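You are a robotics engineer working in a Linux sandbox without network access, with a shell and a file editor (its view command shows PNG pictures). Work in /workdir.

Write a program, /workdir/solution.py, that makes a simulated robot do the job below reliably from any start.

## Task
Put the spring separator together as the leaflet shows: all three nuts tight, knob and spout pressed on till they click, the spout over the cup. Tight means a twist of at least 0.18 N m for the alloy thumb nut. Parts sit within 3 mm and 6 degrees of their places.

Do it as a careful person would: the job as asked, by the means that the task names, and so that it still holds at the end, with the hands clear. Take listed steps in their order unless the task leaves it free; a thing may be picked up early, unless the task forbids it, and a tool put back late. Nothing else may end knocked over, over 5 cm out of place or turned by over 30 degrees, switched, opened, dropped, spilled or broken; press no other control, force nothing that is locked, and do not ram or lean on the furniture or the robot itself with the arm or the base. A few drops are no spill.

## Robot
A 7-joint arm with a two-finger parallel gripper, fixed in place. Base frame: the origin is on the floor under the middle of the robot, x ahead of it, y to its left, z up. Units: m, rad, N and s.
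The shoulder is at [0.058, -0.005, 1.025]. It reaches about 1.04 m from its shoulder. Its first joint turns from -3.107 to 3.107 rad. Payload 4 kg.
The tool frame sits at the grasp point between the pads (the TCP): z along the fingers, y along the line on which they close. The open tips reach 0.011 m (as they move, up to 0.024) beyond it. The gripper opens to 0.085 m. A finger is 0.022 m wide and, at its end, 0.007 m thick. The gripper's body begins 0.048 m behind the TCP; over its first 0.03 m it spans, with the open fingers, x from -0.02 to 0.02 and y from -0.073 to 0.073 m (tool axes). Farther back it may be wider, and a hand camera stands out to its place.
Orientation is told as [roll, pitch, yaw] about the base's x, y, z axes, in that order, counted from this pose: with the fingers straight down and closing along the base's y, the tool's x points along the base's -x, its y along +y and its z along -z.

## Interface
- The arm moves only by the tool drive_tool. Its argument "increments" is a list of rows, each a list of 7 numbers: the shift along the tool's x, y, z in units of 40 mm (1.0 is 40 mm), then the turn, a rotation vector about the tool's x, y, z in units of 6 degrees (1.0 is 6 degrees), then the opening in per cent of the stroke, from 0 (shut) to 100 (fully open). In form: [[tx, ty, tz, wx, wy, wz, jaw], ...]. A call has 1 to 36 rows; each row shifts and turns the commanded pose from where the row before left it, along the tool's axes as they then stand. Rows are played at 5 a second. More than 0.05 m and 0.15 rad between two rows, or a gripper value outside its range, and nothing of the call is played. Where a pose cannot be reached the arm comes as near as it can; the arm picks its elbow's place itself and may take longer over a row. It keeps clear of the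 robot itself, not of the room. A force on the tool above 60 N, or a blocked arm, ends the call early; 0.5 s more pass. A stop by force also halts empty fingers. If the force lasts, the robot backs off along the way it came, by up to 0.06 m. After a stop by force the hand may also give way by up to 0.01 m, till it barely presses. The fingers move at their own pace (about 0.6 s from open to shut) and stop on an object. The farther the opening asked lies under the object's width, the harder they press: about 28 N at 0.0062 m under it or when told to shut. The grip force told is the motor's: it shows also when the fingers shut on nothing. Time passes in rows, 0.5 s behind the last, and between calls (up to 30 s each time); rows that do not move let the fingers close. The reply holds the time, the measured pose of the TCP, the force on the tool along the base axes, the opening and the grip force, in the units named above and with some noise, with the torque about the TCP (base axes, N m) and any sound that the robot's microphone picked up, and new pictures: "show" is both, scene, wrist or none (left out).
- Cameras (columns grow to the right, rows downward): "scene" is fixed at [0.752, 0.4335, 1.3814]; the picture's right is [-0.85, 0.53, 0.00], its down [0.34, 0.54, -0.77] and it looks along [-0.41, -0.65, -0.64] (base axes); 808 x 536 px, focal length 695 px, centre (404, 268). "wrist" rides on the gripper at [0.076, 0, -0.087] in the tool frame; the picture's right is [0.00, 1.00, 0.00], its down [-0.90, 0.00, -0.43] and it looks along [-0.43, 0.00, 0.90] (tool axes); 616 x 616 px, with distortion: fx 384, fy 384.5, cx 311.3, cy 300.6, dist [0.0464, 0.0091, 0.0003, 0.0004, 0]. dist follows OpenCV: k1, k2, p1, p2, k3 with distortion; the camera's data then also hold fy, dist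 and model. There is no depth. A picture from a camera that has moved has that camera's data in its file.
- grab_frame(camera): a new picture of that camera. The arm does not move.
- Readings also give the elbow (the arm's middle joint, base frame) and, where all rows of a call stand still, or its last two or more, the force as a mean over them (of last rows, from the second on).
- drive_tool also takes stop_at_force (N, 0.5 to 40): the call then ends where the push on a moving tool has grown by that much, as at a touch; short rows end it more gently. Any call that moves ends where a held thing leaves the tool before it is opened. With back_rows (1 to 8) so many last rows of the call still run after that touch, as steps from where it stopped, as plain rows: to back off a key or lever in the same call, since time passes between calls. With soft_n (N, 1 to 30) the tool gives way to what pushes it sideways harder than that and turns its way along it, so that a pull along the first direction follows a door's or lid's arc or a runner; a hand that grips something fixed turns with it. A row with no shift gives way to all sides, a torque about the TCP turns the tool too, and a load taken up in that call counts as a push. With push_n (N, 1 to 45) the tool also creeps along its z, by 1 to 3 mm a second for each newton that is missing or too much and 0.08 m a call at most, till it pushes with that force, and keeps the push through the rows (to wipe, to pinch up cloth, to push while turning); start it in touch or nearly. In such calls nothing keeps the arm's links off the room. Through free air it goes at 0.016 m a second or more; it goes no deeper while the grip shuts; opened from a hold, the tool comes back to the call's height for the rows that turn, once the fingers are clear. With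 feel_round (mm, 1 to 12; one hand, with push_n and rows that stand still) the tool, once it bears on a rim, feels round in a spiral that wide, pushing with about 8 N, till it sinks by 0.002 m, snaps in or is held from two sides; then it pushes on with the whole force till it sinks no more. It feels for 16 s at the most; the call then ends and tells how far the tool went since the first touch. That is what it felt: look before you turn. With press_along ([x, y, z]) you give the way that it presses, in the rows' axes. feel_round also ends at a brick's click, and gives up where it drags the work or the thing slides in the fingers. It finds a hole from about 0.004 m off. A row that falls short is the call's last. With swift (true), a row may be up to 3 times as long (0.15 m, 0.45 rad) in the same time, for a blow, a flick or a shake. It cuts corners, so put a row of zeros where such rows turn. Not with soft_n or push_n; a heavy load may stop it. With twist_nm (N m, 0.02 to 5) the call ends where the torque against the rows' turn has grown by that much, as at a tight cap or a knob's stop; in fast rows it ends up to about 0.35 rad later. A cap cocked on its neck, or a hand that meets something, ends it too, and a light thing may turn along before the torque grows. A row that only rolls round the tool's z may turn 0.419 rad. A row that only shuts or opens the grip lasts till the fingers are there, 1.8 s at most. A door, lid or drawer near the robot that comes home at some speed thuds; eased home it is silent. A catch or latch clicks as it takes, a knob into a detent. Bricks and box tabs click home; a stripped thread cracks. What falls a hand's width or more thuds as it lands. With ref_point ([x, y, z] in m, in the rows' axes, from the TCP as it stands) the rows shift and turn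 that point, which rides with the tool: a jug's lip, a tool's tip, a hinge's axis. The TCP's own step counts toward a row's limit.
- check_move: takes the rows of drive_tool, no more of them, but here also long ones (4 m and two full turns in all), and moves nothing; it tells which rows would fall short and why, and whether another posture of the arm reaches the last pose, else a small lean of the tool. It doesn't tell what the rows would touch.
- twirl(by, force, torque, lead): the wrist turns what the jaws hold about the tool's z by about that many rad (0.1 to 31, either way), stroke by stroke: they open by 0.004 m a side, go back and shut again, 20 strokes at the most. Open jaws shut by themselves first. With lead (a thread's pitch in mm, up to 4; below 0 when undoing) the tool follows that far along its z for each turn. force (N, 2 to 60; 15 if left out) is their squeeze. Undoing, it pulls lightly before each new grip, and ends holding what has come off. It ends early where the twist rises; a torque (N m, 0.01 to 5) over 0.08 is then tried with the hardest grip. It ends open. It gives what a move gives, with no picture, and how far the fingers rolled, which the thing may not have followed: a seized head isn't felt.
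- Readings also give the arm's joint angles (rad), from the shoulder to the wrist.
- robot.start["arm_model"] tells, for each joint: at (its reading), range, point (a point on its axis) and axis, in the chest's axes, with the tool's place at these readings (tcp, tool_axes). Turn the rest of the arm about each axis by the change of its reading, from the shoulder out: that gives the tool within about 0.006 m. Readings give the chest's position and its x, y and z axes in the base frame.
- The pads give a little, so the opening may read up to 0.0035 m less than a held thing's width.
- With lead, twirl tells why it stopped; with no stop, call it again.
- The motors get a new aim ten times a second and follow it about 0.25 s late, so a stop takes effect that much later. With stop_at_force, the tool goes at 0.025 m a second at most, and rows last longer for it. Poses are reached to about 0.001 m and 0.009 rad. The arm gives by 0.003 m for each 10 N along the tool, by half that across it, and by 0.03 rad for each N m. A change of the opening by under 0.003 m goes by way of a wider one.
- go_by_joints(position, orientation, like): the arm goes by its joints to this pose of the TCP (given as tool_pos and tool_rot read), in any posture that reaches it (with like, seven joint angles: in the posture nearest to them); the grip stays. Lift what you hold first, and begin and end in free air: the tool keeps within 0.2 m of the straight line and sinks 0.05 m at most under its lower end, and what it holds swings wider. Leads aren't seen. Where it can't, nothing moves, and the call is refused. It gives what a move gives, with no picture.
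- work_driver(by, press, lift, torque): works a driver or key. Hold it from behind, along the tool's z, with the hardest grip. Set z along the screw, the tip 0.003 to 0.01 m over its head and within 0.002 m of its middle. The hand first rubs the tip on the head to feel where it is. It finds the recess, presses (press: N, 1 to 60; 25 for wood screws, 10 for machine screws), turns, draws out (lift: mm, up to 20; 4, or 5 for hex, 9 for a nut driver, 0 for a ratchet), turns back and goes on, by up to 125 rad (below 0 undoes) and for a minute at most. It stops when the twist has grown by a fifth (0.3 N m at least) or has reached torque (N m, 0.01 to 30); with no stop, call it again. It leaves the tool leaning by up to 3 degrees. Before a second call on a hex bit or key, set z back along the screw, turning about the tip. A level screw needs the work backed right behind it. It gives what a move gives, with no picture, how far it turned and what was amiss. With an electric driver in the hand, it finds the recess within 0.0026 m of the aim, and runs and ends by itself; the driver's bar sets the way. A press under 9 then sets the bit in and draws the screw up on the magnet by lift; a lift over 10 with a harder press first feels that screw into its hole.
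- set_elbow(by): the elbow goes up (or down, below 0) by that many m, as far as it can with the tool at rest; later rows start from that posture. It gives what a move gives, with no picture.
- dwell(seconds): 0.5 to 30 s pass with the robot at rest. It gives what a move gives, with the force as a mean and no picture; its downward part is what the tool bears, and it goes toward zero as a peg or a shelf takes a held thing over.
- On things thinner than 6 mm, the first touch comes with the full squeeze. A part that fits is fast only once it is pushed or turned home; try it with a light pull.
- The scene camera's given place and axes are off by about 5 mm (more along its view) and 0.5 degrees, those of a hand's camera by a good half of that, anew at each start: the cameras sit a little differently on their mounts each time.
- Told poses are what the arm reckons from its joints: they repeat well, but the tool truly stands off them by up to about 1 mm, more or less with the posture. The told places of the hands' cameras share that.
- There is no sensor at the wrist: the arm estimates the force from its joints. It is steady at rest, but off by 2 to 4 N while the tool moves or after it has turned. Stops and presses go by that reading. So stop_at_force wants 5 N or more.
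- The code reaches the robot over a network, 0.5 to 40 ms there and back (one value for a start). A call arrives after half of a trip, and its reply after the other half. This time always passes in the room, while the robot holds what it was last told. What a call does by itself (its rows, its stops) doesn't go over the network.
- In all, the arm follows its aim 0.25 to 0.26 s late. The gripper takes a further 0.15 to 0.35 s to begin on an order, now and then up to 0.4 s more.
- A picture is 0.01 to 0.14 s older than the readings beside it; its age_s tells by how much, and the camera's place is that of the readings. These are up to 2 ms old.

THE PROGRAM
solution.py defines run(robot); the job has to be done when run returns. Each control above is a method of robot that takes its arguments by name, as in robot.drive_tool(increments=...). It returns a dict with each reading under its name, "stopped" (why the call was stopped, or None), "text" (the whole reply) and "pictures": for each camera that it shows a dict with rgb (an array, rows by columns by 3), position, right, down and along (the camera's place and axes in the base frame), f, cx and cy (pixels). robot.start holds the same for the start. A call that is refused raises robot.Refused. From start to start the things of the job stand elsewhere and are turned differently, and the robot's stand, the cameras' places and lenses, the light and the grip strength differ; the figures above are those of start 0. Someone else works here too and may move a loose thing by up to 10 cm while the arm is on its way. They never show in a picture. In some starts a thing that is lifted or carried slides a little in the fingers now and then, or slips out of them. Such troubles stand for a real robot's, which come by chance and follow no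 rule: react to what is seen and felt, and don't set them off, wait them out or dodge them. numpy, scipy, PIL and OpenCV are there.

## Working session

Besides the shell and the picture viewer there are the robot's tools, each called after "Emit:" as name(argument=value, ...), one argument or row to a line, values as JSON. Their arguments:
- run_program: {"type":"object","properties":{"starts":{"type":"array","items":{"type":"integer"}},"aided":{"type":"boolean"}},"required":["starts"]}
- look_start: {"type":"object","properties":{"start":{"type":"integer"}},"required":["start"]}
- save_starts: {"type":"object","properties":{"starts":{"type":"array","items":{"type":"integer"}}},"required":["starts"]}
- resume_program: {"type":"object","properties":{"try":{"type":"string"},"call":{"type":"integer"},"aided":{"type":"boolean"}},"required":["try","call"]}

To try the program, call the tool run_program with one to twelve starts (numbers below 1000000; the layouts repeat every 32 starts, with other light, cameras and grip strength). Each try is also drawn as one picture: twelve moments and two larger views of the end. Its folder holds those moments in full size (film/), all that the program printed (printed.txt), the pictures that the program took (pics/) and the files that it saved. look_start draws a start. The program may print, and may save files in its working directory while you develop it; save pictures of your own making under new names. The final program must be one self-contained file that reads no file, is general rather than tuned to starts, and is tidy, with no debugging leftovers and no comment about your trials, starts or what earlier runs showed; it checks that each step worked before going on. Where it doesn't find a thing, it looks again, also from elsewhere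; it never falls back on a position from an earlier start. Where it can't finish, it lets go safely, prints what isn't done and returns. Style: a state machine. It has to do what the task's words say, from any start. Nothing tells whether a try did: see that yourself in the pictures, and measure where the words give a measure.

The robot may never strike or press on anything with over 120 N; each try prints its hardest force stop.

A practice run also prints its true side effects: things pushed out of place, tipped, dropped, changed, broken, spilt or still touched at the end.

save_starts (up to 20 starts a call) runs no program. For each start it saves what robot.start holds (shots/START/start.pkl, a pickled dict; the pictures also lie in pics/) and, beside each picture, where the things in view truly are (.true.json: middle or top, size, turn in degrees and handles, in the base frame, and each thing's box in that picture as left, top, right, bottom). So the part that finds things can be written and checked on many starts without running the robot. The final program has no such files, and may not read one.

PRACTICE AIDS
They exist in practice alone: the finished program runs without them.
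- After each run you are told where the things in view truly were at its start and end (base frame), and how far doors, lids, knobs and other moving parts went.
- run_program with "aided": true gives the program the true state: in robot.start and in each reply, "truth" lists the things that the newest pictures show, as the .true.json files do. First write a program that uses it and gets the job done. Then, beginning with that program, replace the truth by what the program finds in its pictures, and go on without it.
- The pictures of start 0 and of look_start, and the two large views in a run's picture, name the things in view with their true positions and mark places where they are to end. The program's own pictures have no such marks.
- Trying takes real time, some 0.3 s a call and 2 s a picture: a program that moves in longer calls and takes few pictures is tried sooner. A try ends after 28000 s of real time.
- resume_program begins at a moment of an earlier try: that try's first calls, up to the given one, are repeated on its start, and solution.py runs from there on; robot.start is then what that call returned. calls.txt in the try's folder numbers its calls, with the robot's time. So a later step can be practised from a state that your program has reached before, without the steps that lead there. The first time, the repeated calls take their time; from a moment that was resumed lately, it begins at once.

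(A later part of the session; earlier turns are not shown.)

View /workdir/start0/pics/000_scene.png

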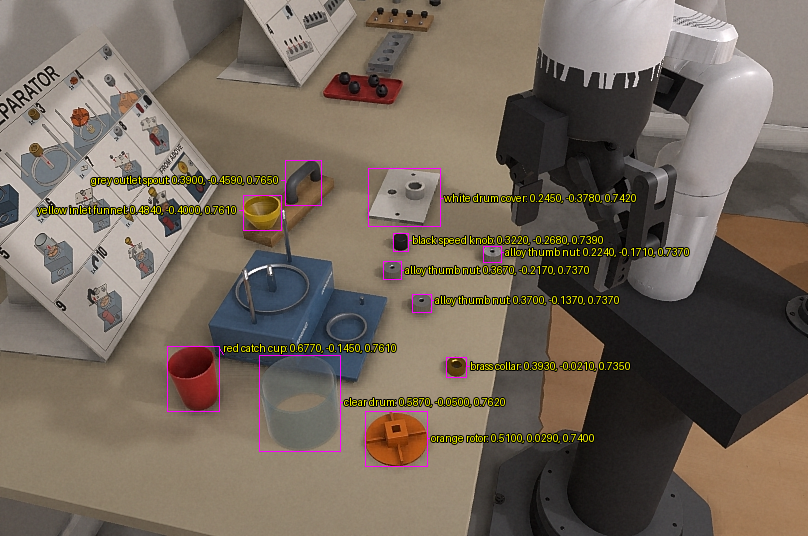

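Emit:
run_program(
  starts=[1,4,7,12,18,22,26,29,30,0,9,13],
  aided=true,
)

```text
start 1: the program ran to its end; ended at 521 s after 356 calls; force stops 0; side effects: none; picture: runs/012_start1/film.png
truly, at the start (base frame, m): brass collar middle [0.411, 0.381, 0.735], turned -31.0 degrees; orange rotor middle [0.37, 0.197, 0.74], turned 43.0 degrees; clear drum middle [0.445, 0.468, 0.762], turned 177.0 degrees; white drum cover middle [0.498, -0.066, 0.742], turned -97.0 degrees; yellow inlet funnel middle [0.685, 0.11, 0.761], turned 90.0 degrees; red catch cup middle [0.659, 0.422, 0.761], turned 132.0 degrees; alloy thumb nut middle [0.535, 0.392, 0.737], turned 6.0 degrees; alloy thumb nut middle [0.695, 0.211, 0.737], turned -55.0 degrees; alloy thumb nut middle [0.758, -0.043, 0.737], turned -79.0 degrees; grey outlet spout middle [0.685, -0.001, 0.765], turned 0.0 degrees; black speed knob middle [0.378, 0.09, 0.739], turned 109.0 degrees; blue separator base middle [0.547, 0.24, 0.803], turned -90.0 degrees
truly, at the end (base frame, m): orange rotor middle [0.585, 0.24, 0.812], turned 90.0 degrees; clear drum middle [0.586, 0.24, 0.824], turned 165.0 degrees; white drum cover middle [0.585, 0.24, 0.869], turned -90.0 degrees; yellow inlet funnel middle [0.601, 0.24, 0.89], turned 60.0 degrees; red catch cup middle [0.491, 0.24, 0.773], turned 117.0 degrees; alloy thumb nut middle [0.585, 0.3, 0.876], turned -11.0 degrees; alloy thumb nut middle [0.585, 0.24, 0.836], turned -71.0 degrees; alloy thumb nut middle [0.585, 0.18, 0.876], turned -63.0 degrees; grey outlet spout middle [0.526, 0.24, 0.88], turned -90.0 degrees; black speed knob middle [0.485, 0.187, 0.751], turned 110.0 degrees; blue separator base middle [0.547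, 0.24, 0.803], turned -90.0 degrees; spring separator leaflet middle [0.836, 0.276, 0.863], turned -92.0 degrees; funnel and spout holder middle [0.685, 0.04, 0.739], turned -90.0 degrees
The separator is put together.

start 4: the program ran to its end; ended at 471 s after 365 calls; force stops 0; side effects: none; picture: runs/012_start4/film.png
truly, at the start (base frame, m): brass collar middle [0.617, 0.353, 0.735], turned 147.0 degrees; orange rotor middle [0.396, 0.431, 0.74], turned 159.0 degrees; clear drum middle [0.728, 0.476, 0.762], turned -164.0 degrees; white drum cover middle [0.542, -0.149, 0.742], turned 169.0 degrees; yellow inlet funnel middle [0.646, 0.094, 0.761], turned 98.0 degrees; red catch cup middle [0.539, 0.379, 0.761], turned -75.0 degrees; alloy thumb nut middle [0.48, 0.021, 0.737], turned -28.0 degrees; alloy thumb nut middle [0.768, 0.278, 0.737], turned 77.0 degrees; alloy thumb nut middle [0.459, 0.205, 0.737], turned -47.0 degrees; grey outlet spout middle [0.662, -0.016, 0.765], turned 8.0 degrees; black speed knob middle [0.774, 0.027, 0.739], turned -15.0 degrees; funnel and spout holder middle [0.656, 0.024, 0.739], turned -82.0 degrees; blue separator base middle [0.598, 0.24, 0.803], turned -90.0 degrees
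truly, at the end (base frame, m): orange rotor middle [0.635, 0.241, 0.812], turned -179.0 degrees; clear drum middle [0.634, 0.24, 0.824], turned 178.0 degrees; white drum cover middle [0.635, 0.24, 0.869], turned -90.0 degrees; yellow inlet funnel middle [0.652, 0.24, 0.89], turned 158.0 degrees; red catch cup middle [0.541, 0.24, 0.773], turned -105.0 degrees; alloy thumb nut middle [0.635, 0.18, 0.876], turned -13.0 degrees; alloy thumb nut middle [0.635, 0.3, 0.876], turned 93.0 degrees; alloy thumb nut middle [0.635, 0.24, 0.836], turned -47.0 degrees; grey outlet spout middle [0.576, 0.24, 0.88], turned -90.0 degrees; black speed knob middle [0.535, 0.187, 0.751], turned 45.0 degrees; blue separator base middle [0.598, 0.24, 0.803], turned -90.0 degrees; spring separator leaflet middle [0.936, 0.249, 0.863], turned -88.0 degrees; funnel and spout holder middle [0.656, 0.024, 0.739], turned -81.0 degrees
The separator is put together.

start 7: the program ran to its end; ended at 491 s after 378 calls; force stops 0; side effects: none; picture: runs/012_start7/film.png
truly, at the start (base frame, m): brass collar middle [0.558, 0.092, 0.735], turned -39.0 degrees; orange rotor middle [0.475, 0.437, 0.74], turned -80.0 degrees; clear drum middle [0.602, 0.418, 0.762], turned -120.0 degrees; white drum cover middle [0.54, -0.081, 0.742], turned -138.0 degrees; yellow inlet funnel middle [0.75, 0.108, 0.761], turned 91.0 degrees; red catch cup middle [0.818, 0.469, 0.761], turned -99.0 degrees; alloy thumb nut middle [0.673, 0.082, 0.737], turned -126.0 degrees; alloy thumb nut middle [0.499, 0.153, 0.737], turned 4.0 degrees; alloy thumb nut middle [0.477, 0.04, 0.737], turned 150.0 degrees; grey outlet spout middle [0.751, -0.003, 0.765], turned 1.0 degrees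; black speed knob middle [0.46, 0.28, 0.739], turned 170.0 degrees; funnel and spout holder middle [0.75, 0.038, 0.739], turned -89.0 degrees; blue separator base middle [0.647, 0.24, 0.803], turned -90.0 degrees
truly, at the end (base frame, m): orange rotor middle [0.685, 0.241, 0.812], turned 0.0 degrees; clear drum middle [0.686, 0.241, 0.824], turned -120.0 degrees; white drum cover middle [0.686, 0.241, 0.869], turned -90.0 degrees; yellow inlet funnel middle [0.701, 0.241, 0.89], turned 121.0 degrees; red catch cup middle [0.591, 0.241, 0.773], turned -114.0 degrees; alloy thumb nut middle [0.685, 0.24, 0.836], turned -110.0 degrees; alloy thumb nut middle [0.685, 0.3, 0.876], turned 18.0 degrees; alloy thumb nut middle [0.685, 0.18, 0.876], turned 165.0 degrees; grey outlet spout middle [0.627, 0.24, 0.88], turned -90.0 degrees; black speed knob middle [0.585, 0.187, 0.751], turned -159.0 degrees; blue separator base middle [0.647, 0.24, 0.803], turned -90.0 degrees; funnel and spout holder middle [0.75, 0.038, 0.739], turned -90.0 degrees; spring separator leaflet middle [0.987, 0.144, 0.863], turned -103.0 degrees
grasp: the rotor is not between the fingers
The separator is put together.

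start 12: the program ran to its end; ended at 474 s after 204 calls; force stops 0; side effects: none; picture: runs/012_start12/film.png
truly, at the start (base frame, m): brass collar middle [0.561, 0.351, 0.735], turned -46.0 degrees; orange rotor middle [0.464, 0.444, 0.74], turned -110.0 degrees; clear drum middle [0.679, 0.442, 0.762], turned 52.0 degrees; white drum cover middle [0.466, 0.052, 0.742], turned -87.0 degrees; yellow inlet funnel middle [0.726, 0.194, 0.761], turned 88.0 degrees; red catch cup middle [0.685, 0.319, 0.761], turned 95.0 degrees; alloy thumb nut middle [0.408, 0.292, 0.737], turned 114.0 degrees; alloy thumb nut middle [0.379, 0.227, 0.737], turned 9.0 degrees; alloy thumb nut middle [0.682, 0.257, 0.737], turned -110.0 degrees; grey outlet spout middle [0.721, 0.083, 0.765], turned -2.0 degrees; black speed knob middle [0.593, -0.034, 0.739], turned 152.0 degrees
truly, at the end (base frame, m): brass collar middle [0.585, 0.24, 0.797], turned -38.0 degrees; orange rotor middle [0.464, 0.444, 0.74], turned -110.0 degrees; clear drum middle [0.679, 0.442, 0.762], turned 52.0 degrees; white drum cover middle [0.466, 0.052, 0.742], turned -87.0 degrees; yellow inlet funnel middle [0.726, 0.194, 0.761], turned 88.0 degrees; red catch cup middle [0.685, 0.319, 0.761], turned 95.0 degrees; alloy thumb nut middle [0.408, 0.292, 0.737], turned 114.0 degrees; alloy thumb nut middle [0.379, 0.227, 0.737], turned 9.0 degrees; alloy thumb nut middle [0.682, 0.257, 0.737], turned -110.0 degrees; grey outlet spout middle [0.721, 0.083, 0.765], turned -2.0 degrees; black speed knob middle [0.593, -0.034, 0.739], turned 152.0 degrees; blue separator base middle [0.547, 0.24, 0.803], turned -90.0 degrees; funnel and spout holder middle [0.723, 0.124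, 0.739], turned -92.0 degrees; spring separator leaflet middle [0.884, 0.169, 0.863], turned -86.0 degrees
insert: the collar does not go onto its seat
locate: the collar is not to be seen
locate: the collar is not to be seen
locate: the collar is not to be seen
locate: the collar is not to be seen
locate: the collar is not to be seen
locate: the collar is not to be seen
locate: the collar is not to be seen
Not done: collar on the spindle, rotor on the spindle, nut on the spindle, drum in its ring, cover on the posts, nut on the left post, nut on the right post, cup in its ring, knob on its peg, spout in the cover, funnel in the cover

start 18: the program ran to its end; ended at 478 s after 365 calls; force stops 0; side effects: none; picture: runs/012_start18/film.png
truly, at the start (base frame, m): brass collar middle [0.452, 0.104, 0.735], turned -74.0 degrees; orange rotor middle [0.389, 0.412, 0.74], turned -42.0 degrees; clear drum middle [0.485, 0.507, 0.762], turned 140.0 degrees; white drum cover middle [0.675, 0.125, 0.742], turned 133.0 degrees; yellow inlet funnel middle [0.743, 0.232, 0.761], turned 168.0 degrees; red catch cup middle [0.361, 0.293, 0.761], turned 101.0 degrees; alloy thumb nut middle [0.8, 0.081, 0.737], turned 106.0 degrees; alloy thumb nut middle [0.528, 0.047, 0.737], turned 8.0 degrees; alloy thumb nut middle [0.611, 0.418, 0.737], turned 67.0 degrees; grey outlet spout middle [0.852, 0.209, 0.765], turned 78.0 degrees; black speed knob middle [0.5, 0.132, 0.739], turned 134.0 degrees
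truly, at the end (base frame, m): orange rotor middle [0.597, 0.301, 0.812], turned -135.0 degrees; clear drum middle [0.598, 0.301, 0.824], turned 94.0 degrees; white drum cover middle [0.597, 0.3, 0.869], turned -45.0 degrees; yellow inlet funnel middle [0.608, 0.312, 0.89], turned -177.0 degrees; red catch cup middle [0.531, 0.234, 0.773], turned 86.0 degrees; alloy thumb nut middle [0.64, 0.258, 0.876], turned 135.0 degrees; alloy thumb nut middle [0.555, 0.343, 0.876], turned 39.0 degrees; alloy thumb nut middle [0.598, 0.301, 0.836], turned 36.0 degrees; grey outlet spout middle [0.555, 0.259, 0.88], turned -46.0 degrees; black speed knob middle [0.564, 0.192, 0.751], turned 42.0 degrees; blue separator base middle [0.571, 0.274, 0.803], turned -45.0 degrees; spring separator leaflet middle [0.821, 0.52, 0.863], turned -37.0 degrees; funnel and spout holder middle [0.811, 0.217, 0.739], turned -12.0 degrees
The separator is put together.

start 22: the program ran to its end; ended at 456 s after 359 calls; force stops 0; side effects: none; picture: runs/012_start22/film.png
truly, at the start (base frame, m): brass collar middle [0.773, 0.404, 0.735], turned 170.0 degrees; orange rotor middle [0.556, 0.435, 0.74], turned 162.0 degrees; clear drum middle [0.414, 0.421, 0.762], turned -15.0 degrees; white drum cover middle [0.493, -0.002, 0.742], turned 122.0 degrees; yellow inlet funnel middle [0.715, 0.114, 0.761], turned 98.0 degrees; red catch cup middle [0.743, 0.216, 0.761], turned -27.0 degrees; alloy thumb nut middle [0.435, 0.155, 0.737], turned 52.0 degrees; alloy thumb nut middle [0.629, 0.017, 0.737], turned -99.0 degrees; alloy thumb nut middle [0.426, 0.242, 0.737], turned -175.0 degrees; grey outlet spout middle [0.73, 0.004, 0.765], turned 8.0 degrees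; black speed knob middle [0.426, 0.289, 0.739], turned 23.0 degrees; blue separator base middle [0.597, 0.24, 0.803], turned -90.0 degrees
truly, at the end (base frame, m): orange rotor middle [0.635, 0.24, 0.812], turned -180.0 degrees; clear drum middle [0.635, 0.241, 0.824], turned -29.0 degrees; white drum cover middle [0.635, 0.241, 0.869], turned -90.0 degrees; yellow inlet funnel middle [0.65, 0.241, 0.89], turned 113.0 degrees; red catch cup middle [0.541, 0.24, 0.773], turned -41.0 degrees; alloy thumb nut middle [0.635, 0.3, 0.876], turned 68.0 degrees; alloy thumb nut middle [0.635, 0.18, 0.876], turned -86.0 degrees; alloy thumb nut middle [0.635, 0.24, 0.836], turned 169.0 degrees; grey outlet spout middle [0.576, 0.241, 0.88], turned -90.0 degrees; black speed knob middle [0.535, 0.187, 0.751], turned 37.0 degrees; blue separator base middle [0.597, 0.24, 0.803], turned -90.0 degrees; spring separator leaflet middle [0.932, 0.205, 0.863], turned -81.0 degrees; funnel and spout holder middle [0.725, 0.044, 0.739], turned -82.0 degrees
The separator is put together.

start 26: the program ran to its end; ended at 520 s after 397 calls; force stops 0; side effects: none; picture: runs/012_start26/film.png
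truly, at the start (base frame, m): brass collar middle [0.302, -0.15, 0.735], turned -118.0 degrees; orange rotor middle [0.568, -0.001, 0.74], turned 150.0 degrees; clear drum middle [0.66, -0.074, 0.762], turned -32.0 degrees; white drum cover middle [0.319, -0.272, 0.742], turned 61.0 degrees; yellow inlet funnel middle [0.585, -0.326, 0.761], turned 51.0 degrees; red catch cup middle [0.761, -0.139, 0.761], turned -2.0 degrees; alloy thumb nut middle [0.254, -0.41, 0.737], turned -50.0 degrees; alloy thumb nut middle [0.443, 0.031, 0.737], turned -109.0 degrees; alloy thumb nut middle [0.458, -0.275, 0.737], turned -75.0 degrees; grey outlet spout middle [0.515, -0.412, 0.765], turned -39.0 degrees; black speed knob middle [0.342, -0.485, 0.739], turned 92.0 degrees; blue separator base middle [0.521, -0.182, 0.803], turned -135.0 degrees; funnel and spout holder middle [0.541, -0.381, 0.739], turned -129.0 degrees; spring separator leaflet middle [0.758, -0.406, 0.863], turned -136.0 degrees
truly, at the end (base frame, m): orange rotor middle [0.548, -0.209, 0.812], turned -135.0 degrees; clear drum middle [0.548, -0.209, 0.824], turned -32.0 degrees; white drum cover middle [0.548, -0.208, 0.869], turned -135.0 degrees; yellow inlet funnel middle [0.585, -0.326, 0.761], turned 51.0 degrees; red catch cup middle [0.481, -0.142, 0.773], turned -17.0 degrees; alloy thumb nut middle [0.506, -0.251, 0.876], turned -19.0 degrees; alloy thumb nut middle [0.591, -0.166, 0.876], turned -123.0 degrees; grey outlet spout middle [0.515, -0.412, 0.765], turned -39.0 degrees; black speed knob middle [0.44, -0.176, 0.751], turned 168.0 degrees; blue separator base middle [0.522, -0.182, 0.803], turned -135.0 degrees; funnel and spout holder middle [0.541, -0.381, 0.739], turned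 -129.0 degrees; spring separator leaflet middle [0.758, -0.406, 0.863], turned -136.0 degrees
locate: the spout is not to be seen
locate: the spout is not to be seen
locate: the arm did not reach its goal
locate: the arm did not reach its goal
recover: the arm did not reach its goal
recover: the arm did not reach its goal
recover: the arm did not reach its goal
recover: the arm did not reach its goal
Not done: spout in the cover, funnel in the cover

start 29: the program ran to its end; ended at 433 s after 342 calls; force stops 0; side effects: none; picture: runs/012_start29/film.png
truly, at the start (base frame, m): brass collar middle [0.467, 0.499, 0.735], turned 84.0 degrees; orange rotor middle [0.195, 0.355, 0.74], turned 179.0 degrees; clear drum middle [0.291, 0.525, 0.762], turned -128.0 degrees; white drum cover middle [0.284, 0.225, 0.742], turned -28.0 degrees; yellow inlet funnel middle [0.636, 0.36, 0.761], turned 134.0 degrees; red catch cup middle [0.345, 0.445, 0.761], turned -134.0 degrees; alloy thumb nut middle [0.506, 0.157, 0.737], turned 179.0 degrees; alloy thumb nut middle [0.384, 0.131, 0.737], turned -165.0 degrees; alloy thumb nut middle [0.489, 0.232, 0.737], turned -67.0 degrees; grey outlet spout middle [0.713, 0.28, 0.765], turned 44.0 degrees; black speed knob middle [0.56, 0.052, 0.739], turned 175.0 degrees; blue separator base middle [0.43, 0.345, 0.803], turned -45.0 degrees
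truly, at the end (base frame, m): orange rotor middle [0.456, 0.371, 0.812], turned 45.0 degrees; clear drum middle [0.455, 0.371, 0.824], turned 174.0 degrees; white drum cover middle [0.456, 0.371, 0.869], turned -45.0 degrees; yellow inlet funnel middle [0.467, 0.382, 0.89], turned 164.0 degrees; red catch cup middle [0.389, 0.304, 0.773], turned -104.0 degrees; alloy thumb nut middle [0.414, 0.414, 0.876], turned -151.0 degrees; alloy thumb nut middle [0.499, 0.329, 0.876], turned -137.0 degrees; alloy thumb nut middle [0.456, 0.371, 0.836], turned -113.0 degrees; grey outlet spout middle [0.414, 0.329, 0.88], turned -45.0 degrees; black speed knob middle [0.423, 0.263, 0.751], turned -84.0 degrees; blue separator base middle [0.43, 0.345, 0.803], turned -45.0 degrees; spring separator leaflet middle [0.606, 0.594, 0.863], turned -46.0 degrees; funnel and spout holder middle [0.685, 0.31, 0.739], turned -46.0 degrees
The separator is put together.

start 30: the program ran to its end; ended at 451 s after 356 calls; force stops 0; side effects: none; picture: runs/012_start30/film.png
truly, at the start (base frame, m): brass collar middle [0.546, 0.291, 0.735], turned 84.0 degrees; orange rotor middle [0.48, 0.371, 0.74], turned -158.0 degrees; clear drum middle [0.685, 0.292, 0.762], turned -13.0 degrees; white drum cover middle [0.605, -0.042, 0.742], turned -17.0 degrees; yellow inlet funnel middle [0.792, 0.047, 0.761], turned 110.0 degrees; red catch cup middle [0.821, 0.253, 0.761], turned -14.0 degrees; alloy thumb nut middle [0.541, -0.178, 0.737], turned -23.0 degrees; alloy thumb nut middle [0.474, 0.068, 0.737], turned 166.0 degrees; alloy thumb nut middle [0.481, 0.172, 0.737], turned 131.0 degrees; grey outlet spout middle [0.829, -0.058, 0.765], turned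 20.0 degrees; black speed knob middle [0.662, -0.17, 0.739], turned 102.0 degrees
truly, at the end (base frame, m): orange rotor middle [0.685, 0.14, 0.812], turned -90.0 degrees; clear drum middle [0.685, 0.141, 0.824], turned 2.0 degrees; white drum cover middle [0.684, 0.14, 0.869], turned -90.0 degrees; yellow inlet funnel middle [0.701, 0.14, 0.89], turned 123.0 degrees; red catch cup middle [0.591, 0.14, 0.773], turned 1.0 degrees; alloy thumb nut middle [0.685, 0.08, 0.876], turned -9.0 degrees; alloy thumb nut middle [0.685, 0.2, 0.876], turned 166.0 degrees; alloy thumb nut middle [0.685, 0.14, 0.836], turned 145.0 degrees; grey outlet spout middle [0.625, 0.147, 0.879], turned -101.0 degrees; black speed knob middle [0.585, 0.087, 0.751], turned 177.0 degrees; blue separator base middle [0.647, 0.14, 0.803], turned -90.0 degrees; funnel and spout holder middle [0.817, -0.019, 0.739], turned -71.0 degrees; spring separator leaflet middle [0.988, 0.086, 0.863], turned -90.0 degrees
The separator is put together.

start 0: the program ran to its end; ended at 468 s after 362 calls; force stops 0; side effects: none; picture: runs/012_start0/film.png
truly, at the start (base frame, m): brass collar middle [0.393, -0.021, 0.735], turned 81.0 degrees; orange rotor middle [0.51, 0.029, 0.74], turned -111.0 degrees; clear drum middle [0.587, -0.05, 0.762], turned 49.0 degrees; white drum cover middle [0.245, -0.378, 0.742], turned 45.0 degrees; yellow inlet funnel middle [0.484, -0.4, 0.761], turned 32.0 degrees; red catch cup middle [0.677, -0.145, 0.761], turned 79.0 degrees; alloy thumb nut middle [0.37, -0.137, 0.737], turned 55.0 degrees; alloy thumb nut middle [0.367, -0.217, 0.737], turned 74.0 degrees; alloy thumb nut middle [0.224, -0.171, 0.737], turned -50.0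 degrees; grey outlet spout middle [0.39, -0.459, 0.765], turned -58.0 degrees; black speed knob middle [0.322, -0.268, 0.739], turned 121.0 degrees
truly, at the end (base frame, m): orange rotor middle [0.548, -0.208, 0.812], turned -45.0 degrees; clear drum middle [0.547, -0.209, 0.824], turned 47.0 degrees; white drum cover middle [0.548, -0.208, 0.869], turned -135.0 degrees; yellow inlet funnel middle [0.559, -0.22, 0.89], turned 47.0 degrees; red catch cup middle [0.481, -0.142, 0.773], turned -27.0 degrees; alloy thumb nut middle [0.59, -0.166, 0.876], turned 69.0 degrees; alloy thumb nut middle [0.548, -0.209, 0.836], turned 89.0 degrees; alloy thumb nut middle [0.506, -0.251, 0.876], turned -36.0 degrees; grey outlet spout middle [0.506, -0.166, 0.88], turned -135.0 degrees; black speed knob middle [0.44, -0.175, 0.751], turned -179.0 degrees; blue separator base middle [0.521, -0.182, 0.803], turned -135.0 degrees; spring separator leaflet middle [0.697, -0.483, 0.863], turned -130.0 degrees; funnel and spout holder middle [0.425, -0.438, 0.739], turned -148.0 degrees
The separator is put together.

start 9: the program ran to its end; ended at 462 s after 365 calls; force stops 0; side effects: none; picture: runs/012_start9/film.png
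truly, at the start (base frame, m): brass collar middle [0.517, 0.429, 0.735], turned -30.0 degrees; orange rotor middle [0.423, 0.486, 0.74], turned -137.0 degrees; clear drum middle [0.635, 0.482, 0.762], turned -8.0 degrees; white drum cover middle [0.561, 0.089, 0.742], turned -100.0 degrees; yellow inlet funnel middle [0.721, 0.162, 0.761], turned 99.0 degrees; red catch cup middle [0.535, 0.522, 0.761], turned -138.0 degrees; alloy thumb nut middle [0.4, 0.115, 0.737], turned -88.0 degrees; alloy thumb nut middle [0.652, -0.073, 0.737], turned 118.0 degrees; alloy thumb nut middle [0.437, 0.194, 0.737], turned 160.0 degrees; grey outlet spout middle [0.738, 0.052, 0.765], turned 9.0 degrees; black speed knob middle [0.46, 0.264, 0.739], turned 16.0 degrees
truly, at the end (base frame, m): orange rotor middle [0.635, 0.291, 0.812], turned -90.0 degrees; clear drum middle [0.636, 0.291, 0.824], turned -67.0 degrees; white drum cover middle [0.635, 0.29, 0.869], turned -90.0 degrees; yellow inlet funnel middle [0.651, 0.29, 0.89], turned 113.0 degrees; red catch cup middle [0.54, 0.29, 0.773], turned -168.0 degrees; alloy thumb nut middle [0.635, 0.35, 0.876], turned -74.0 degrees; alloy thumb nut middle [0.635, 0.23, 0.876], turned 132.0 degrees; alloy thumb nut middle [0.635, 0.29, 0.836], turned 161.0 degrees; grey outlet spout middle [0.576, 0.29, 0.88], turned -90.0 degrees; black speed knob middle [0.535, 0.237, 0.751], turned 46.0 degrees; blue separator base middle [0.597, 0.29, 0.803], turned -90.0 degrees; spring separator leaflet middle [0.916, 0.293, 0.863], turned -83.0 degrees; funnel and spout holder middle [0.731, 0.093, 0.739], turned -81.0 degrees
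grasp: the collar is not between the fingers
The separator is put together.

start 13: the program ran to its end; ended at 639 s after 421 calls; force stops 0; side effects: none; picture: runs/012_start13/film.png
truly, at the start (base frame, m): brass collar middle [0.46, 0.005, 0.735], turned -153.0 degrees; orange rotor middle [0.386, 0.308, 0.74], turned -111.0 degrees; clear drum middle [0.7, 0.42, 0.762], turned -132.0 degrees; white drum cover middle [0.5, -0.135, 0.742], turned -49.0 degrees; yellow inlet funnel middle [0.715, 0.192, 0.761], turned 84.0 degrees; red catch cup middle [0.408, 0.445, 0.761], turned -91.0 degrees; alloy thumb nut middle [0.565, 0.397, 0.737], turned -40.0 degrees; alloy thumb nut middle [0.533, 0.109, 0.737], turned -31.0 degrees; alloy thumb nut middle [0.601, 0.086, 0.737], turned -121.0 degrees; grey outlet spout middle [0.704, 0.081, 0.765], turned -6.0 degrees; black speed knob middle [0.461, 0.121, 0.739], turned -34.0 degrees; red barrel tray middle [0.665, -0.455, 0.735], turned -90.0 degrees
truly, at the end (base frame, m): orange rotor middle [0.585, 0.241, 0.812], turned -90.0 degrees; clear drum middle [0.584, 0.24, 0.824], turned -163.0 degrees; white drum cover middle [0.585, 0.24, 0.869], turned -90.0 degrees; yellow inlet funnel middle [0.715, 0.192, 0.761], turned 84.0 degrees; red catch cup middle [0.491, 0.24, 0.773], turned -121.0 degrees; alloy thumb nut middle [0.585, 0.18, 0.876], turned -67.0 degrees; alloy thumb nut middle [0.585, 0.24, 0.836], turned -31.0 degrees; alloy thumb nut middle [0.585, 0.3, 0.876], turned -106.0 degrees; grey outlet spout middle [0.704, 0.081, 0.765], turned -6.0 degrees; black speed knob middle [0.485, 0.187, 0.752], turned 11.0 degrees; blue separator base middle [0.547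, 0.24, 0.803], turned -90.0 degrees; funnel and spout holder middle [0.708, 0.122, 0.739], turned -96.0 degrees; spring separator leaflet middle [0.885, 0.218, 0.863], turned -93.0 degrees
locate: the spout is not to be seen
locate: the spout is not to be seen
locate: the spout is not to be seen
locate: the spout is not to be seen
locate: the spout is not to be seen
locate: the spout is not to be seen
locate: the spout is not to be seen
locate: the spout is not to be seen
Not done: spout in the cover, funnel in the cover
```

```bash
cd /workdir; for s in 1; do awk '/== carry knob/,0' runs/012_start$s/trace.txt | cut -c1-330; done
```

```text
== carry knob on its peg call 266
267 drive incr=6 t 404.7 [0.3736, 0.0843, 0.9657] [0.004, 0.302, -2.094] F [-3.3, 0.7, -1.2] w 0.022 35 q [-1.1, -0.2, 1.1]  
268 drive incr=6 t 406.4 [0.4811, 0.1812, 0.9654] [0.012, 0.305, -2.091] F [-2.2, 0.9, -0.4] w 0.022 35 q [-0.8, 0.2, 0.5]  
269 drive incr=6 t 408.1 [0.4804, 0.18, 0.7973] [0.007, 0.304, -2.091] F [-1.3, 1.0, 0.0] w 0.022 35 q [-0.5, 0.4, 0.4]  
270 LOOK 52 real 578 [0.484, 0.186, 0.775] yaw 110.0 tilt 0 z [0.766, 0.784] in tool [-0.  -0.  23.4]
   FIT follow_part knob q 1.00 d(tool) [-0.69  0.07  1.02] deg [0.  0.5 0. ]
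   FIT carry base q 1.00 d(tool) [ 0.48 -0.09  0.15] deg [ 0.01  0.   -0.03]
   FIT carry cover q 0.00 d(tool) [-0. -0. -0.] deg [ 0.  0. -0.]
== insert knob on its peg call 270
271 drive incr=3 t 409.4 [0.4814, 0.1806, 0.789] [0.005, 0.304, -2.091] F [-0.4, 1.6, 0.5] w 0.022 35 q [-0.5, 0.4, 0.4]  
272 drive incr=1 stop=6 t 410.1 [0.4819, 0.1795, 0.7874] [0.007, 0.304, -2.09] F [0.0, 0.2, -0.3] w 0.022 35 q [-0.5, 0.4, 0.4]  
273 drive incr=1 t 410.9 [0.4813, 0.1805, 0.7872] [0.007, 0.304, -2.09] F [0.3, -0.3, -0.2] w 0.022 35 q [-0.5, 0.4, 0.4]  
274 drive incr=1 t 411.6 [0.4813, 0.1805, 0.7872] [0.007, 0.304, -2.09] F [0.1, -0.1, -0.1] w 0.022 34 q [-0.5, 0.4, 0.4]  
275 drive incr=1 t 412.3 [0.4811, 0.1787, 0.7873] [0.0, 0.309, -2.093] F [-0.2, 0.7, -0.8] w 0.022 35 q [-0.5, 0.4, 0.4]  
276 drive incr=1 t 413.0 [0.4811, 0.181, 0.7872] [0.007, 0.304, -2.091] F [0.1, -1.3, -1.8] w 0.022 35 q [-0.5, 0.4, 0.4]  
277 drive incr=1 t 413.8 [0.4815, 0.1802, 0.7872] [0.007, 0.304, -2.091] F [-0.4, -1.4, -1.8] w 0.022 34 q [-0.5, 0.4, 0.4]  
278 drive incr=8 stop=6 t 415.9 [0.4812, 0.1808, 0.7743] [0.005, 0.304, -2.093] F [-0.2, 1.6, -1.6] w 0.022 35 q [-0.5, 0.4, 0.4] stopped in row 8: the force on the tool changed by as much as was asked; the commanded pose now lies on the row's line, as far along as the tool got {'heard': 'snap'}
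   OVER SEAT 1.1 False
== press knob on its peg call 278
279 drive incr=10 push=12 t 418.5 [0.4813, 0.1808, 0.7742] [0.0, 0.304, -2.098] F [-4.3, 2.8, 10.8] w 0.022 35 q [-0.5, 0.4, 0.4]  
280 drive incr=10 push=20 t 421.0 [0.4813, 0.1808, 0.7741] [0.002, 0.307, -2.098] F [-7.0, 1.1, 20.1] w 0.022 35 q [-0.5, 0.4, 0.4]  
281 drive incr=10 push=30 t 423.5 [0.4819, 0.1817, 0.7683] [0.003, 0.31, -2.098] F [-7.0, 1.8, 28.8] w 0.022 35 q [-0.4, 0.4, 0.4]  
282 drive incr=10 push=40 t 426.1 [0.4819, 0.1817, 0.7683] [0.004, 0.309, -2.096] F [-9.5, 0.9, 39.6] w 0.022 35 q [-0.4, 0.4, 0.4]  
   OVER SEAT -4.9 False
== release knob on its peg call 282
283 drive incr=2 t 428.3 [0.4824, 0.1817, 0.7684] [0.004, 0.309, -2.096] F [0.2, 3.3, 1.4] w 0.032 0 q [-0.4, 0.4, 0.4]  {'heard': 'pop'}
284 drive incr=5 t 429.8 [0.4813, 0.1804, 0.7803] [-0.002, 0.302, -2.098] F [-0.4, 1.2, -0.6] w 0.032 0 q [-0.5, 0.4, 0.4]  
285 drive incr=3 t 430.9 [0.4812, 0.1804, 0.7802] [-0.002, 0.302, -2.098] F [-0.1, 1.1, -0.8] w 0.032 0 q [-0.5, 0.4, 0.4]  
286 drive incr=4 t 432.3 [0.4816, 0.1798, 0.7985] [0.009, 0.304, -2.089] F [0.2, 1.0, -0.1] w 0.032 0 q [-0.5, 0.4, 0.4]  
== inspect knob on its peg call 286
287 drive incr=3 t 433.4 [0.4813, 0.1801, 0.8386] [0.009, 0.304, -2.091] F [-1.2, 0.9, -1.6] w 0.032 0 q [-0.6, 0.3, 0.4]  
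288 LOOK 53 real 619 [0.485, 0.187, 0.751] yaw 110.0 tilt 0 z [0.742, 0.76] in tool [-18.8  -1.   85.9]
   FIT inspect knob q 0.83 d(tool) [ 0.42  0.03 -0.01] deg [ 0.  0. -0.]
PRINT done: knob on its peg
== locate spout in the cover call 288
289 drive incr=5 t 435.0 [0.4808, 0.1802, 0.9554] [0.011, 0.304, -2.089] F [-0.4, 0.0, 0.2] w 0.06 0 q [-0.8, 0.2, 0.5]  
290 drive incr=13 t 438.2 [0.6845, 0.0294, 0.9549] [0.001, -0.004, -1.564] F [-1.0, 1.1, 0.9] w 0.06 0 q [-0.7, 0.5, 1.3]  
291 drive incr=4 t 439.6 [0.6844, 0.0292, 0.8681] [0.003, -0.003, -1.565] F [0.0, 0.0, 0.4] w 0.06 0 q [-0.7, 0.6, 1.2]  
292 LOOK 54 real 624 [0.685, -0.001, 0.765] yaw 0.0 tilt 0 z [0.736, 0.793] in tool [-29.9   0.1 103.2]
== grasp spout in the cover call 292
293 drive incr=2 t 441.6 [0.6848, 0.0285, 0.8574] [0.002, -0.004, -1.573] F [0.2, 0.7, 0.6] w 0.0288 0 q [-0.7, 0.6, 1.2]  
294 drive incr=3 t 442.7 [0.6847, 0.0284, 0.8277] [0.002, -0.004, -1.573] F [-0.5, 0.6, 1.1] w 0.0288 0 q [-0.6, 0.6, 1.2]  
295 drive incr=8 stop=6 t 444.9 [0.6845, 0.0289, 0.7877] [0.0, -0.004, -1.573] F [0.4, 0.7, 0.1] w 0.0288 0 q [-0.6, 0.6, 1.2]  
296 LOOK 55 real 628 [0.685, -0.001, 0.765] yaw 0.0 tilt 0 z [0.736, 0.793] in tool [-29.8   0.6  22.8]
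   FIT grasp spout q 0.70 d(tool) [ 0.3   0.16 -0.  ] deg [-0.    0.   -0.05]
297 drive incr=2 t 446.3 [0.6845, 0.0288, 0.7878] [0.002, -0.004, -1.573] F [0.5, 0.6, 0.0] w 0.018 35 q [-0.6, 0.6, 1.2]  
298 LOOK 56 real 631 [0.685, -0.001, 0.765] yaw 0.0 tilt 0 z [0.736, 0.793] in tool [-29.7   0.5  22.9]
   FIT grasp spout q 0.65 d(tool) [ 0.22 -0.47 -0.  ] deg [-0.    0.   -0.74]
   FIT follow_part spout q 0.71 d(tool) [-1.26 -0.12  2.77] deg [ 0.69 -1.32  0.57]
299 drive incr=5 t 447.9 [0.6846, 0.0282, 0.818] [0.002, -0.004, -1.573] F [0.4, 0.6, -1.6] w 0.018 34 q [-0.6, 0.6, 1.2]  
== carry spout in the cover call 299
300 drive incr=6 t 449.6 [0.684, 0.0292, 0.9826] [0.0, -0.004, -1.573] F [0.6, 0.4, -1.4] w 0.018 34 q [-0.7, 0.5, 1.3]  
301 drive incr=20 t 454.2 [0.5553, 0.2396, 0.9819] [0.002, -0.002, 3.138] F [0.8, -0.2, -2.4] w 0.018 35 q [-0.4, 0.2, -0.6]  
302 drive incr=3 t 455.3 [0.5555, 0.2399, 0.9264] [0.002, -0.004, 3.138] F [-0.1, 0.9, -0.1] w 0.018 35 q [-0.4, 0.2, -0.6]  
303 LOOK 57 real 644 [0.526, 0.24, 0.904] yaw -90.0 tilt 3 z [0.873, 0.934] in tool [-29.4  -0.   22.5]
   FIT follow_part spout q 0.77 d(tool) [-0.51  0.11  2.33] deg [-0.  -0.4  0.2]
   FIT carry base q 0.97 d(tool) [-0.16 -0.04  0.  ] deg [-0.    0.   -0.04]
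   FIT carry cover q 0.64 d(tool) [-0.63  0.33  0.  ] deg [-0.    0.   -0.05]
== insert spout in the cover call 303
304 drive incr=3 t 456.6 [0.5558, 0.2401, 0.9193] [0.002, -0.004, 3.138] F [-0.9, 0.6, 0.6] w 0.018 35 q [-0.4, 0.3, -0.6]  
305 drive incr=1 stop=6 t 457.3 [0.5558, 0.2401, 0.9169] [0.002, -0.004, 3.138] F [0.5, -0.1, -0.1] w 0.018 35 q [-0.4, 0.3, -0.6]  
306 drive incr=1 t 458.0 [0.5561, 0.2391, 0.917] [0.002, -0.004, 3.138] F [0.0, 0.2, -0.3] w 0.018 35 q [-0.4, 0.3, -0.6]  
307 drive incr=1 t 458.8 [0.5558, 0.2403, 0.9171] [0.002, -0.002, 3.138] F [0.1, 0.0, -0.4] w 0.018 35 q [-0.4, 0.3, -0.6]  
308 drive incr=1 t 459.5 [0.5559, 0.2402, 0.917] [0.002, -0.004, 3.138] F [0.0, -0.1, -0.4] w 0.018 34 q [-0.4, 0.3, -0.6]  
309 drive incr=1 t 460.2 [0.5562, 0.2393, 0.9168] [0.002, -0.004, -3.136] F [-0.1, 0.4, -0.6] w 0.018 35 q [-0.4, 0.3, -0.6]  
310 drive incr=1 t 460.9 [0.5557, 0.2401, 0.9168] [0.001, -0.003, 3.138] F [0.2, 0.5, -1.3] w 0.018 35 q [-0.4, 0.3, -0.6]  
311 drive incr=1 t 461.7 [0.5562, 0.2393, 0.9169] [0.001, -0.003, 3.138] F [-0.5, 1.2, -0.8] w 0.018 35 q [-0.4, 0.3, -0.6]  
312 drive incr=1 t 462.4 [0.5555, 0.2403, 0.9166] [0.001, -0.002, 3.138] F [-0.7, 0.7, -0.7] w 0.018 35 q [-0.4, 0.3, -0.6]  
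313 drive incr=8 stop=6 t 464.0 [0.5552, 0.2403, 0.9121] [0.001, -0.003, 3.138] F [-0.5, -0.6, 0.3] w 0.018 35 q [-0.4, 0.3, -0.6] stopped in row 5: the force on the tool changed by as much as was asked; the commanded pose now lies on the row's line, as far along as the tool got 
314 drive incr=6 push=8 feel=2 t 468.8 [0.5535, 0.2392, 0.9012] [-0.004, 0.009, -3.135] F [0.9, -0.6, 0.2] w 0.018 35 q [-0.4, 0.3, -0.6] stopped in row 6: it sank and bears again, or is held from two sides; the commanded pose is now the measured one {'the tool went since the first touch': [-0.002, -0.001, -0.0108], 'heard': 'sn
315 drive incr=2 t 469.7 [0.5532, 0.2394, 0.9019] [-0.004, 0.009, -3.135] F [1.3, -0.4, -3.6] w 0.018 35 q [-0.4, 0.3, -0.6]  
316 drive incr=1 stop=6 t 470.4 [0.5532, 0.2394, 0.9018] [-0.004, 0.009, -3.135] F [0.0, 0.2, -1.0] w 0.018 35 q [-0.4, 0.3, -0.6]  
   OVER SEAT -0.9 False
== press spout in the cover call 316
317 drive incr=10 push=12 t 473.0 [0.5537, 0.2397, 0.9014] [-0.004, 0.009, -3.135] F [-2.4, -1.4, 11.8] w 0.018 35 q [-0.4, 0.3, -0.6]  
318 drive incr=10 push=20 t 475.5 [0.555, 0.24, 0.9007] [-0.005, 0.017, -3.136] F [-3.4, -2.4, 19.1] w 0.018 35 q [-0.4, 0.3, -0.6]  
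319 drive incr=10 push=30 t 478.0 [0.5551, 0.2401, 0.9006] [-0.005, 0.024, -3.136] F [-7.0, -4.9, 30.2] w 0.018 35 q [-0.3, 0.3, -0.6]  
320 drive incr=10 push=40 t 480.6 [0.5568, 0.24, 0.8913] [-0.005, 0.033, -3.137] F [-4.9, -4.1, 33.0] w 0.018 34 q [-0.3, 0.3, -0.6]  
   OVER SEAT -11.2 False
== release spout in the cover call 320
321 drive incr=2 t 482.7 [0.5572, 0.2401, 0.8913] [-0.005, 0.033, -3.138] F [-0.1, 0.1, -0.3] w 0.0276 0 q [-0.3, 0.3, -0.6]  
322 drive incr=5 t 484.3 [0.5536, 0.2388, 0.8997] [-0.005, 0.009, -3.138] F [0.7, -1.5, -1.0] w 0.0276 0 q [-0.3, 0.2, -0.6]  
323 drive incr=3 t 485.4 [0.5536, 0.2388, 0.8995] [-0.004, 0.009, -3.138] F [0.8, -1.7, -0.8] w 0.0276 0 q [-0.3, 0.2, -0.6]  
324 drive incr=4 t 486.7 [0.5536, 0.2396, 0.9212] [-0.003, 0.011, -3.129] F [1.6, 0.0, 0.1] w 0.0276 0 q [-0.3, 0.2, -0.6]  
== inspect spout in the cover call 324
325 drive incr=3 t 487.9 [0.5533, 0.2395, 0.9613] [-0.003, 0.009, -3.129] F [0.6, -0.4, 0.9] w 0.0276 0 q [-0.4, 0.2, -0.6]  
326 LOOK 58 real 695 [0.525, 0.24, 0.88] yaw -90.0 tilt 0 z [0.851, 0.908] in tool [-29.   -0.6  81. ]
   FIT inspect spout q 0.78 d(tool) [-2.14  0.16  3.29] deg [ 0.   -0.   -0.43]
PRINT done: spout in the cover
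== locate funnel in the cover call 326
327 drive incr=14 t 491.3 [0.685, 0.1108, 0.9555] [0.002, -0.002, -2.091] F [2.6, -0.7, 0.4] w 0.0676 0 q [-0.5, 0.4, 0.7]  
328 drive incr=4 t 492.6 [0.6845, 0.1107, 0.8741] [0.002, -0.002, -2.092] F [-0.8, -0.6, 1.6] w 0.0676 0 q [-0.5, 0.5, 0.6]  
329 LOOK 59 real 700 [0.685, 0.11, 0.761] yaw 90.0 tilt 0 z [0.736, 0.786] in tool [ -0.1   0.6 113.1]
== grasp funnel in the cover call 329
330 drive incr=2 t 493.7 [0.6847, 0.1111, 0.8642] [0.004, -0.002, -2.091] F [0.1, 0.1, 0.6] w 0.0676 0 q [-0.5, 0.5, 0.6]  
331 drive incr=3 t 494.8 [0.6849, 0.111, 0.8343] [0.002, -0.002, -2.093] F [0.8, -1.0, 1.6] w 0.0676 0 q [-0.5, 0.5, 0.6]  
332 drive incr=1 t 495.6 [0.6842, 0.1095, 0.8344] [0.004, -0.002, -2.093] F [0.3, -1.1, 1.6] w 0.0676 0 q [-0.5, 0.5, 0.6]  
333 drive incr=8 stop=6 t 497.7 [0.6845, 0.1097, 0.7936] [0.002, -0.002, -2.091] F [-0.1, 1.3, -0.4] w 0.0676 0 q [-0.5, 0.5, 0.6]  
334 LOOK 60 real 705 [0.685, 0.11, 0.761] yaw 90.0 tilt 0 z [0.736, 0.786] in tool [ 0.6  0.2 32.6]
   FIT grasp funnel q 0.95 d(tool) [0.13 0.22 0.  ] deg [0. 0. 0.]
335 drive incr=2 t 499.8 [0.6844, 0.1096, 0.7943] [0.002, -0.003, -2.091] F [-0.9, 0.7, -1.7] w 0.056 34 q [-0.5, 0.5, 0.6]  
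336 LOOK 61 real 708 [0.685, 0.11, 0.761] yaw 90.0 tilt 0 z [0.736, 0.786] in tool [ 0.7  0.3 33.3]
   FIT grasp funnel q 0.98 d(tool) [ 0.34  0.06 -0.  ] deg [-0.  0. -0.]
   FIT follow_part funnel q 1.00 d(tool) [ 0.78 -0.06 -0.14] deg [ 0.16  0.42 -0.  ]
337 drive incr=5 t 501.4 [0.6847, 0.1097, 0.8242] [0.002, -0.003, -2.091] F [1.6, -0.7, -1.2] w 0.056 34 q [-0.5, 0.5, 0.6]  
== carry funnel in the cover call 337
338 drive incr=6 t 503.2 [0.6843, 0.1099, 0.9887] [0.002, -0.003, -2.091] F [1.0, -0.1, -0.6] w 0.056 34 q [-0.6, 0.4, 0.7]  
339 drive incr=9 t 505.5 [0.6001, 0.239, 0.9892] [0.004, 0.0, -2.607] F [1.1, -1.4, -1.9] w 0.056 35 q [-0.5, 0.3, -0.1]  
340 drive incr=3 t 506.6 [0.6001, 0.2392, 0.9512] [0.004, -0.002, -2.607] F [0.0, 0.3, -0.2] w 0.056 34 q [-0.4, 0.3, -0.1]  
341 LOOK 62 real 718 [0.601, 0.24, 0.918] yaw 60.0 tilt 0 z [0.893, 0.943] in tool [ 1.2 -0.4 33.2]
   FIT follow_part funnel q 0.98 d(tool) [ 0.42 -0.28  0.03] deg [ 0.37  0.13 -0.  ]
   FIT carry base q 0.70 d(tool) [-0.09 -0.32 -0.  ] deg [ 0.   -0.    0.07]
   FIT carry cover q 0.59 d(tool) [-0.96 -0.61 -0.  ] deg [-0.    0.   -0.01]
== insert funnel in the cover call 341
342 drive incr=3 t 507.9 [0.6005, 0.2397, 0.9434] [0.004, -0.002, -2.607] F [1.0, -0.6, 0.2] w 0.056 35 q [-0.4, 0.3, -0.1]  
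343 drive incr=1 stop=6 t 508.6 [0.6004, 0.2395, 0.9411] [0.004, -0.002, -2.607] F [0.0, 0.6, -0.8] w 0.056 35 q [-0.4, 0.3, -0.1]  
344 drive incr=1 t 509.4 [0.6003, 0.2396, 0.9411] [0.003, -0.002, -2.616] F [0.5, 0.4, -1.3] w 0.056 34 q [-0.4, 0.3, -0.1]  
345 drive incr=1 t 510.1 [0.6009, 0.2399, 0.9419] [0.003, -0.002, -2.616] F [0.7, -0.7, -1.3] w 0.056 34 q [-0.4, 0.3, -0.1]  
346 drive incr=1 t 510.8 [0.6009, 0.2397, 0.9416] [0.003, -0.002, -2.616] F [0.5, -0.3, -1.3] w 0.056 34 q [-0.4, 0.3, -0.1]  
347 drive incr=1 t 511.6 [0.6009, 0.2395, 0.9416] [-0.005, 0.0, -2.608] F [0.1, 0.1, -0.8] w 0.056 35 q [-0.4, 0.3, -0.1]  
348 drive incr=1 t 512.3 [0.6009, 0.24, 0.9402] [0.002, -0.01, -2.608] F [0.1, 0.7, -0.5] w 0.056 35 q [-0.4, 0.3, -0.1]  
349 drive incr=1 t 513.0 [0.601, 0.2394, 0.9418] [0.003, 0.0, -2.616] F [-1.1, 1.1, -1.3] w 0.056 35 q [-0.4, 0.3, -0.1]  
350 drive incr=1 t 513.8 [0.6008, 0.2396, 0.9414] [0.003, -0.002, -2.616] F [-1.1, 1.3, -1.1] w 0.056 35 q [-0.4, 0.3, -0.1]  
351 drive incr=8 stop=6 t 515.9 [0.6003, 0.2395, 0.9255] [0.003, -0.002, -2.616] F [-1.0, -0.7, 0.1] w 0.056 34 q [-0.4, 0.3, -0.1]  
   OVER SEAT -1.8 False
== release funnel in the cover call 351
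352 drive incr=2 t 517.2 [0.6004, 0.2396, 0.9256] [0.004, -0.002, -2.607] F [-1.0, -0.3, 0.2] w 0.066 0 q [-0.4, 0.3, -0.1]  
353 drive incr=5 t 518.7 [0.6004, 0.2397, 0.9557] [0.004, -0.002, -2.607] F [-0.2, 0.4, -0.5] w 0.066 0 q [-0.4, 0.3, -0.1]  
== inspect funnel in the cover call 353
354 drive incr=3 t 519.9 [0.6002, 0.24, 0.9957] [0.004, -0.002, -2.607] F [-0.5, -0.7, 0.1] w 0.066 0 q [-0.5, 0.3, -0.1]  
355 LOOK 63 real 737 [0.601, 0.24, 0.89] yaw 60.0 tilt 0 z [0.865, 0.915] in tool [  0.9  -0.  105.7]
   FIT inspect funnel q 1.00 d(tool) [-0.53 -0.12  4.48] deg [ 0. -0.  0.]
PRINT done: funnel in the cover
== withdraw  call 355
356 drive incr=3 t 521.1 [0.6002, 0.2396, 1.0502] [0.004, 0.0, -2.607] F [-0.9, 2.4, 0.1] w 0.066 0 q [-0.5, 0.3, -0.0]  
PRINT The separator is put together.
```

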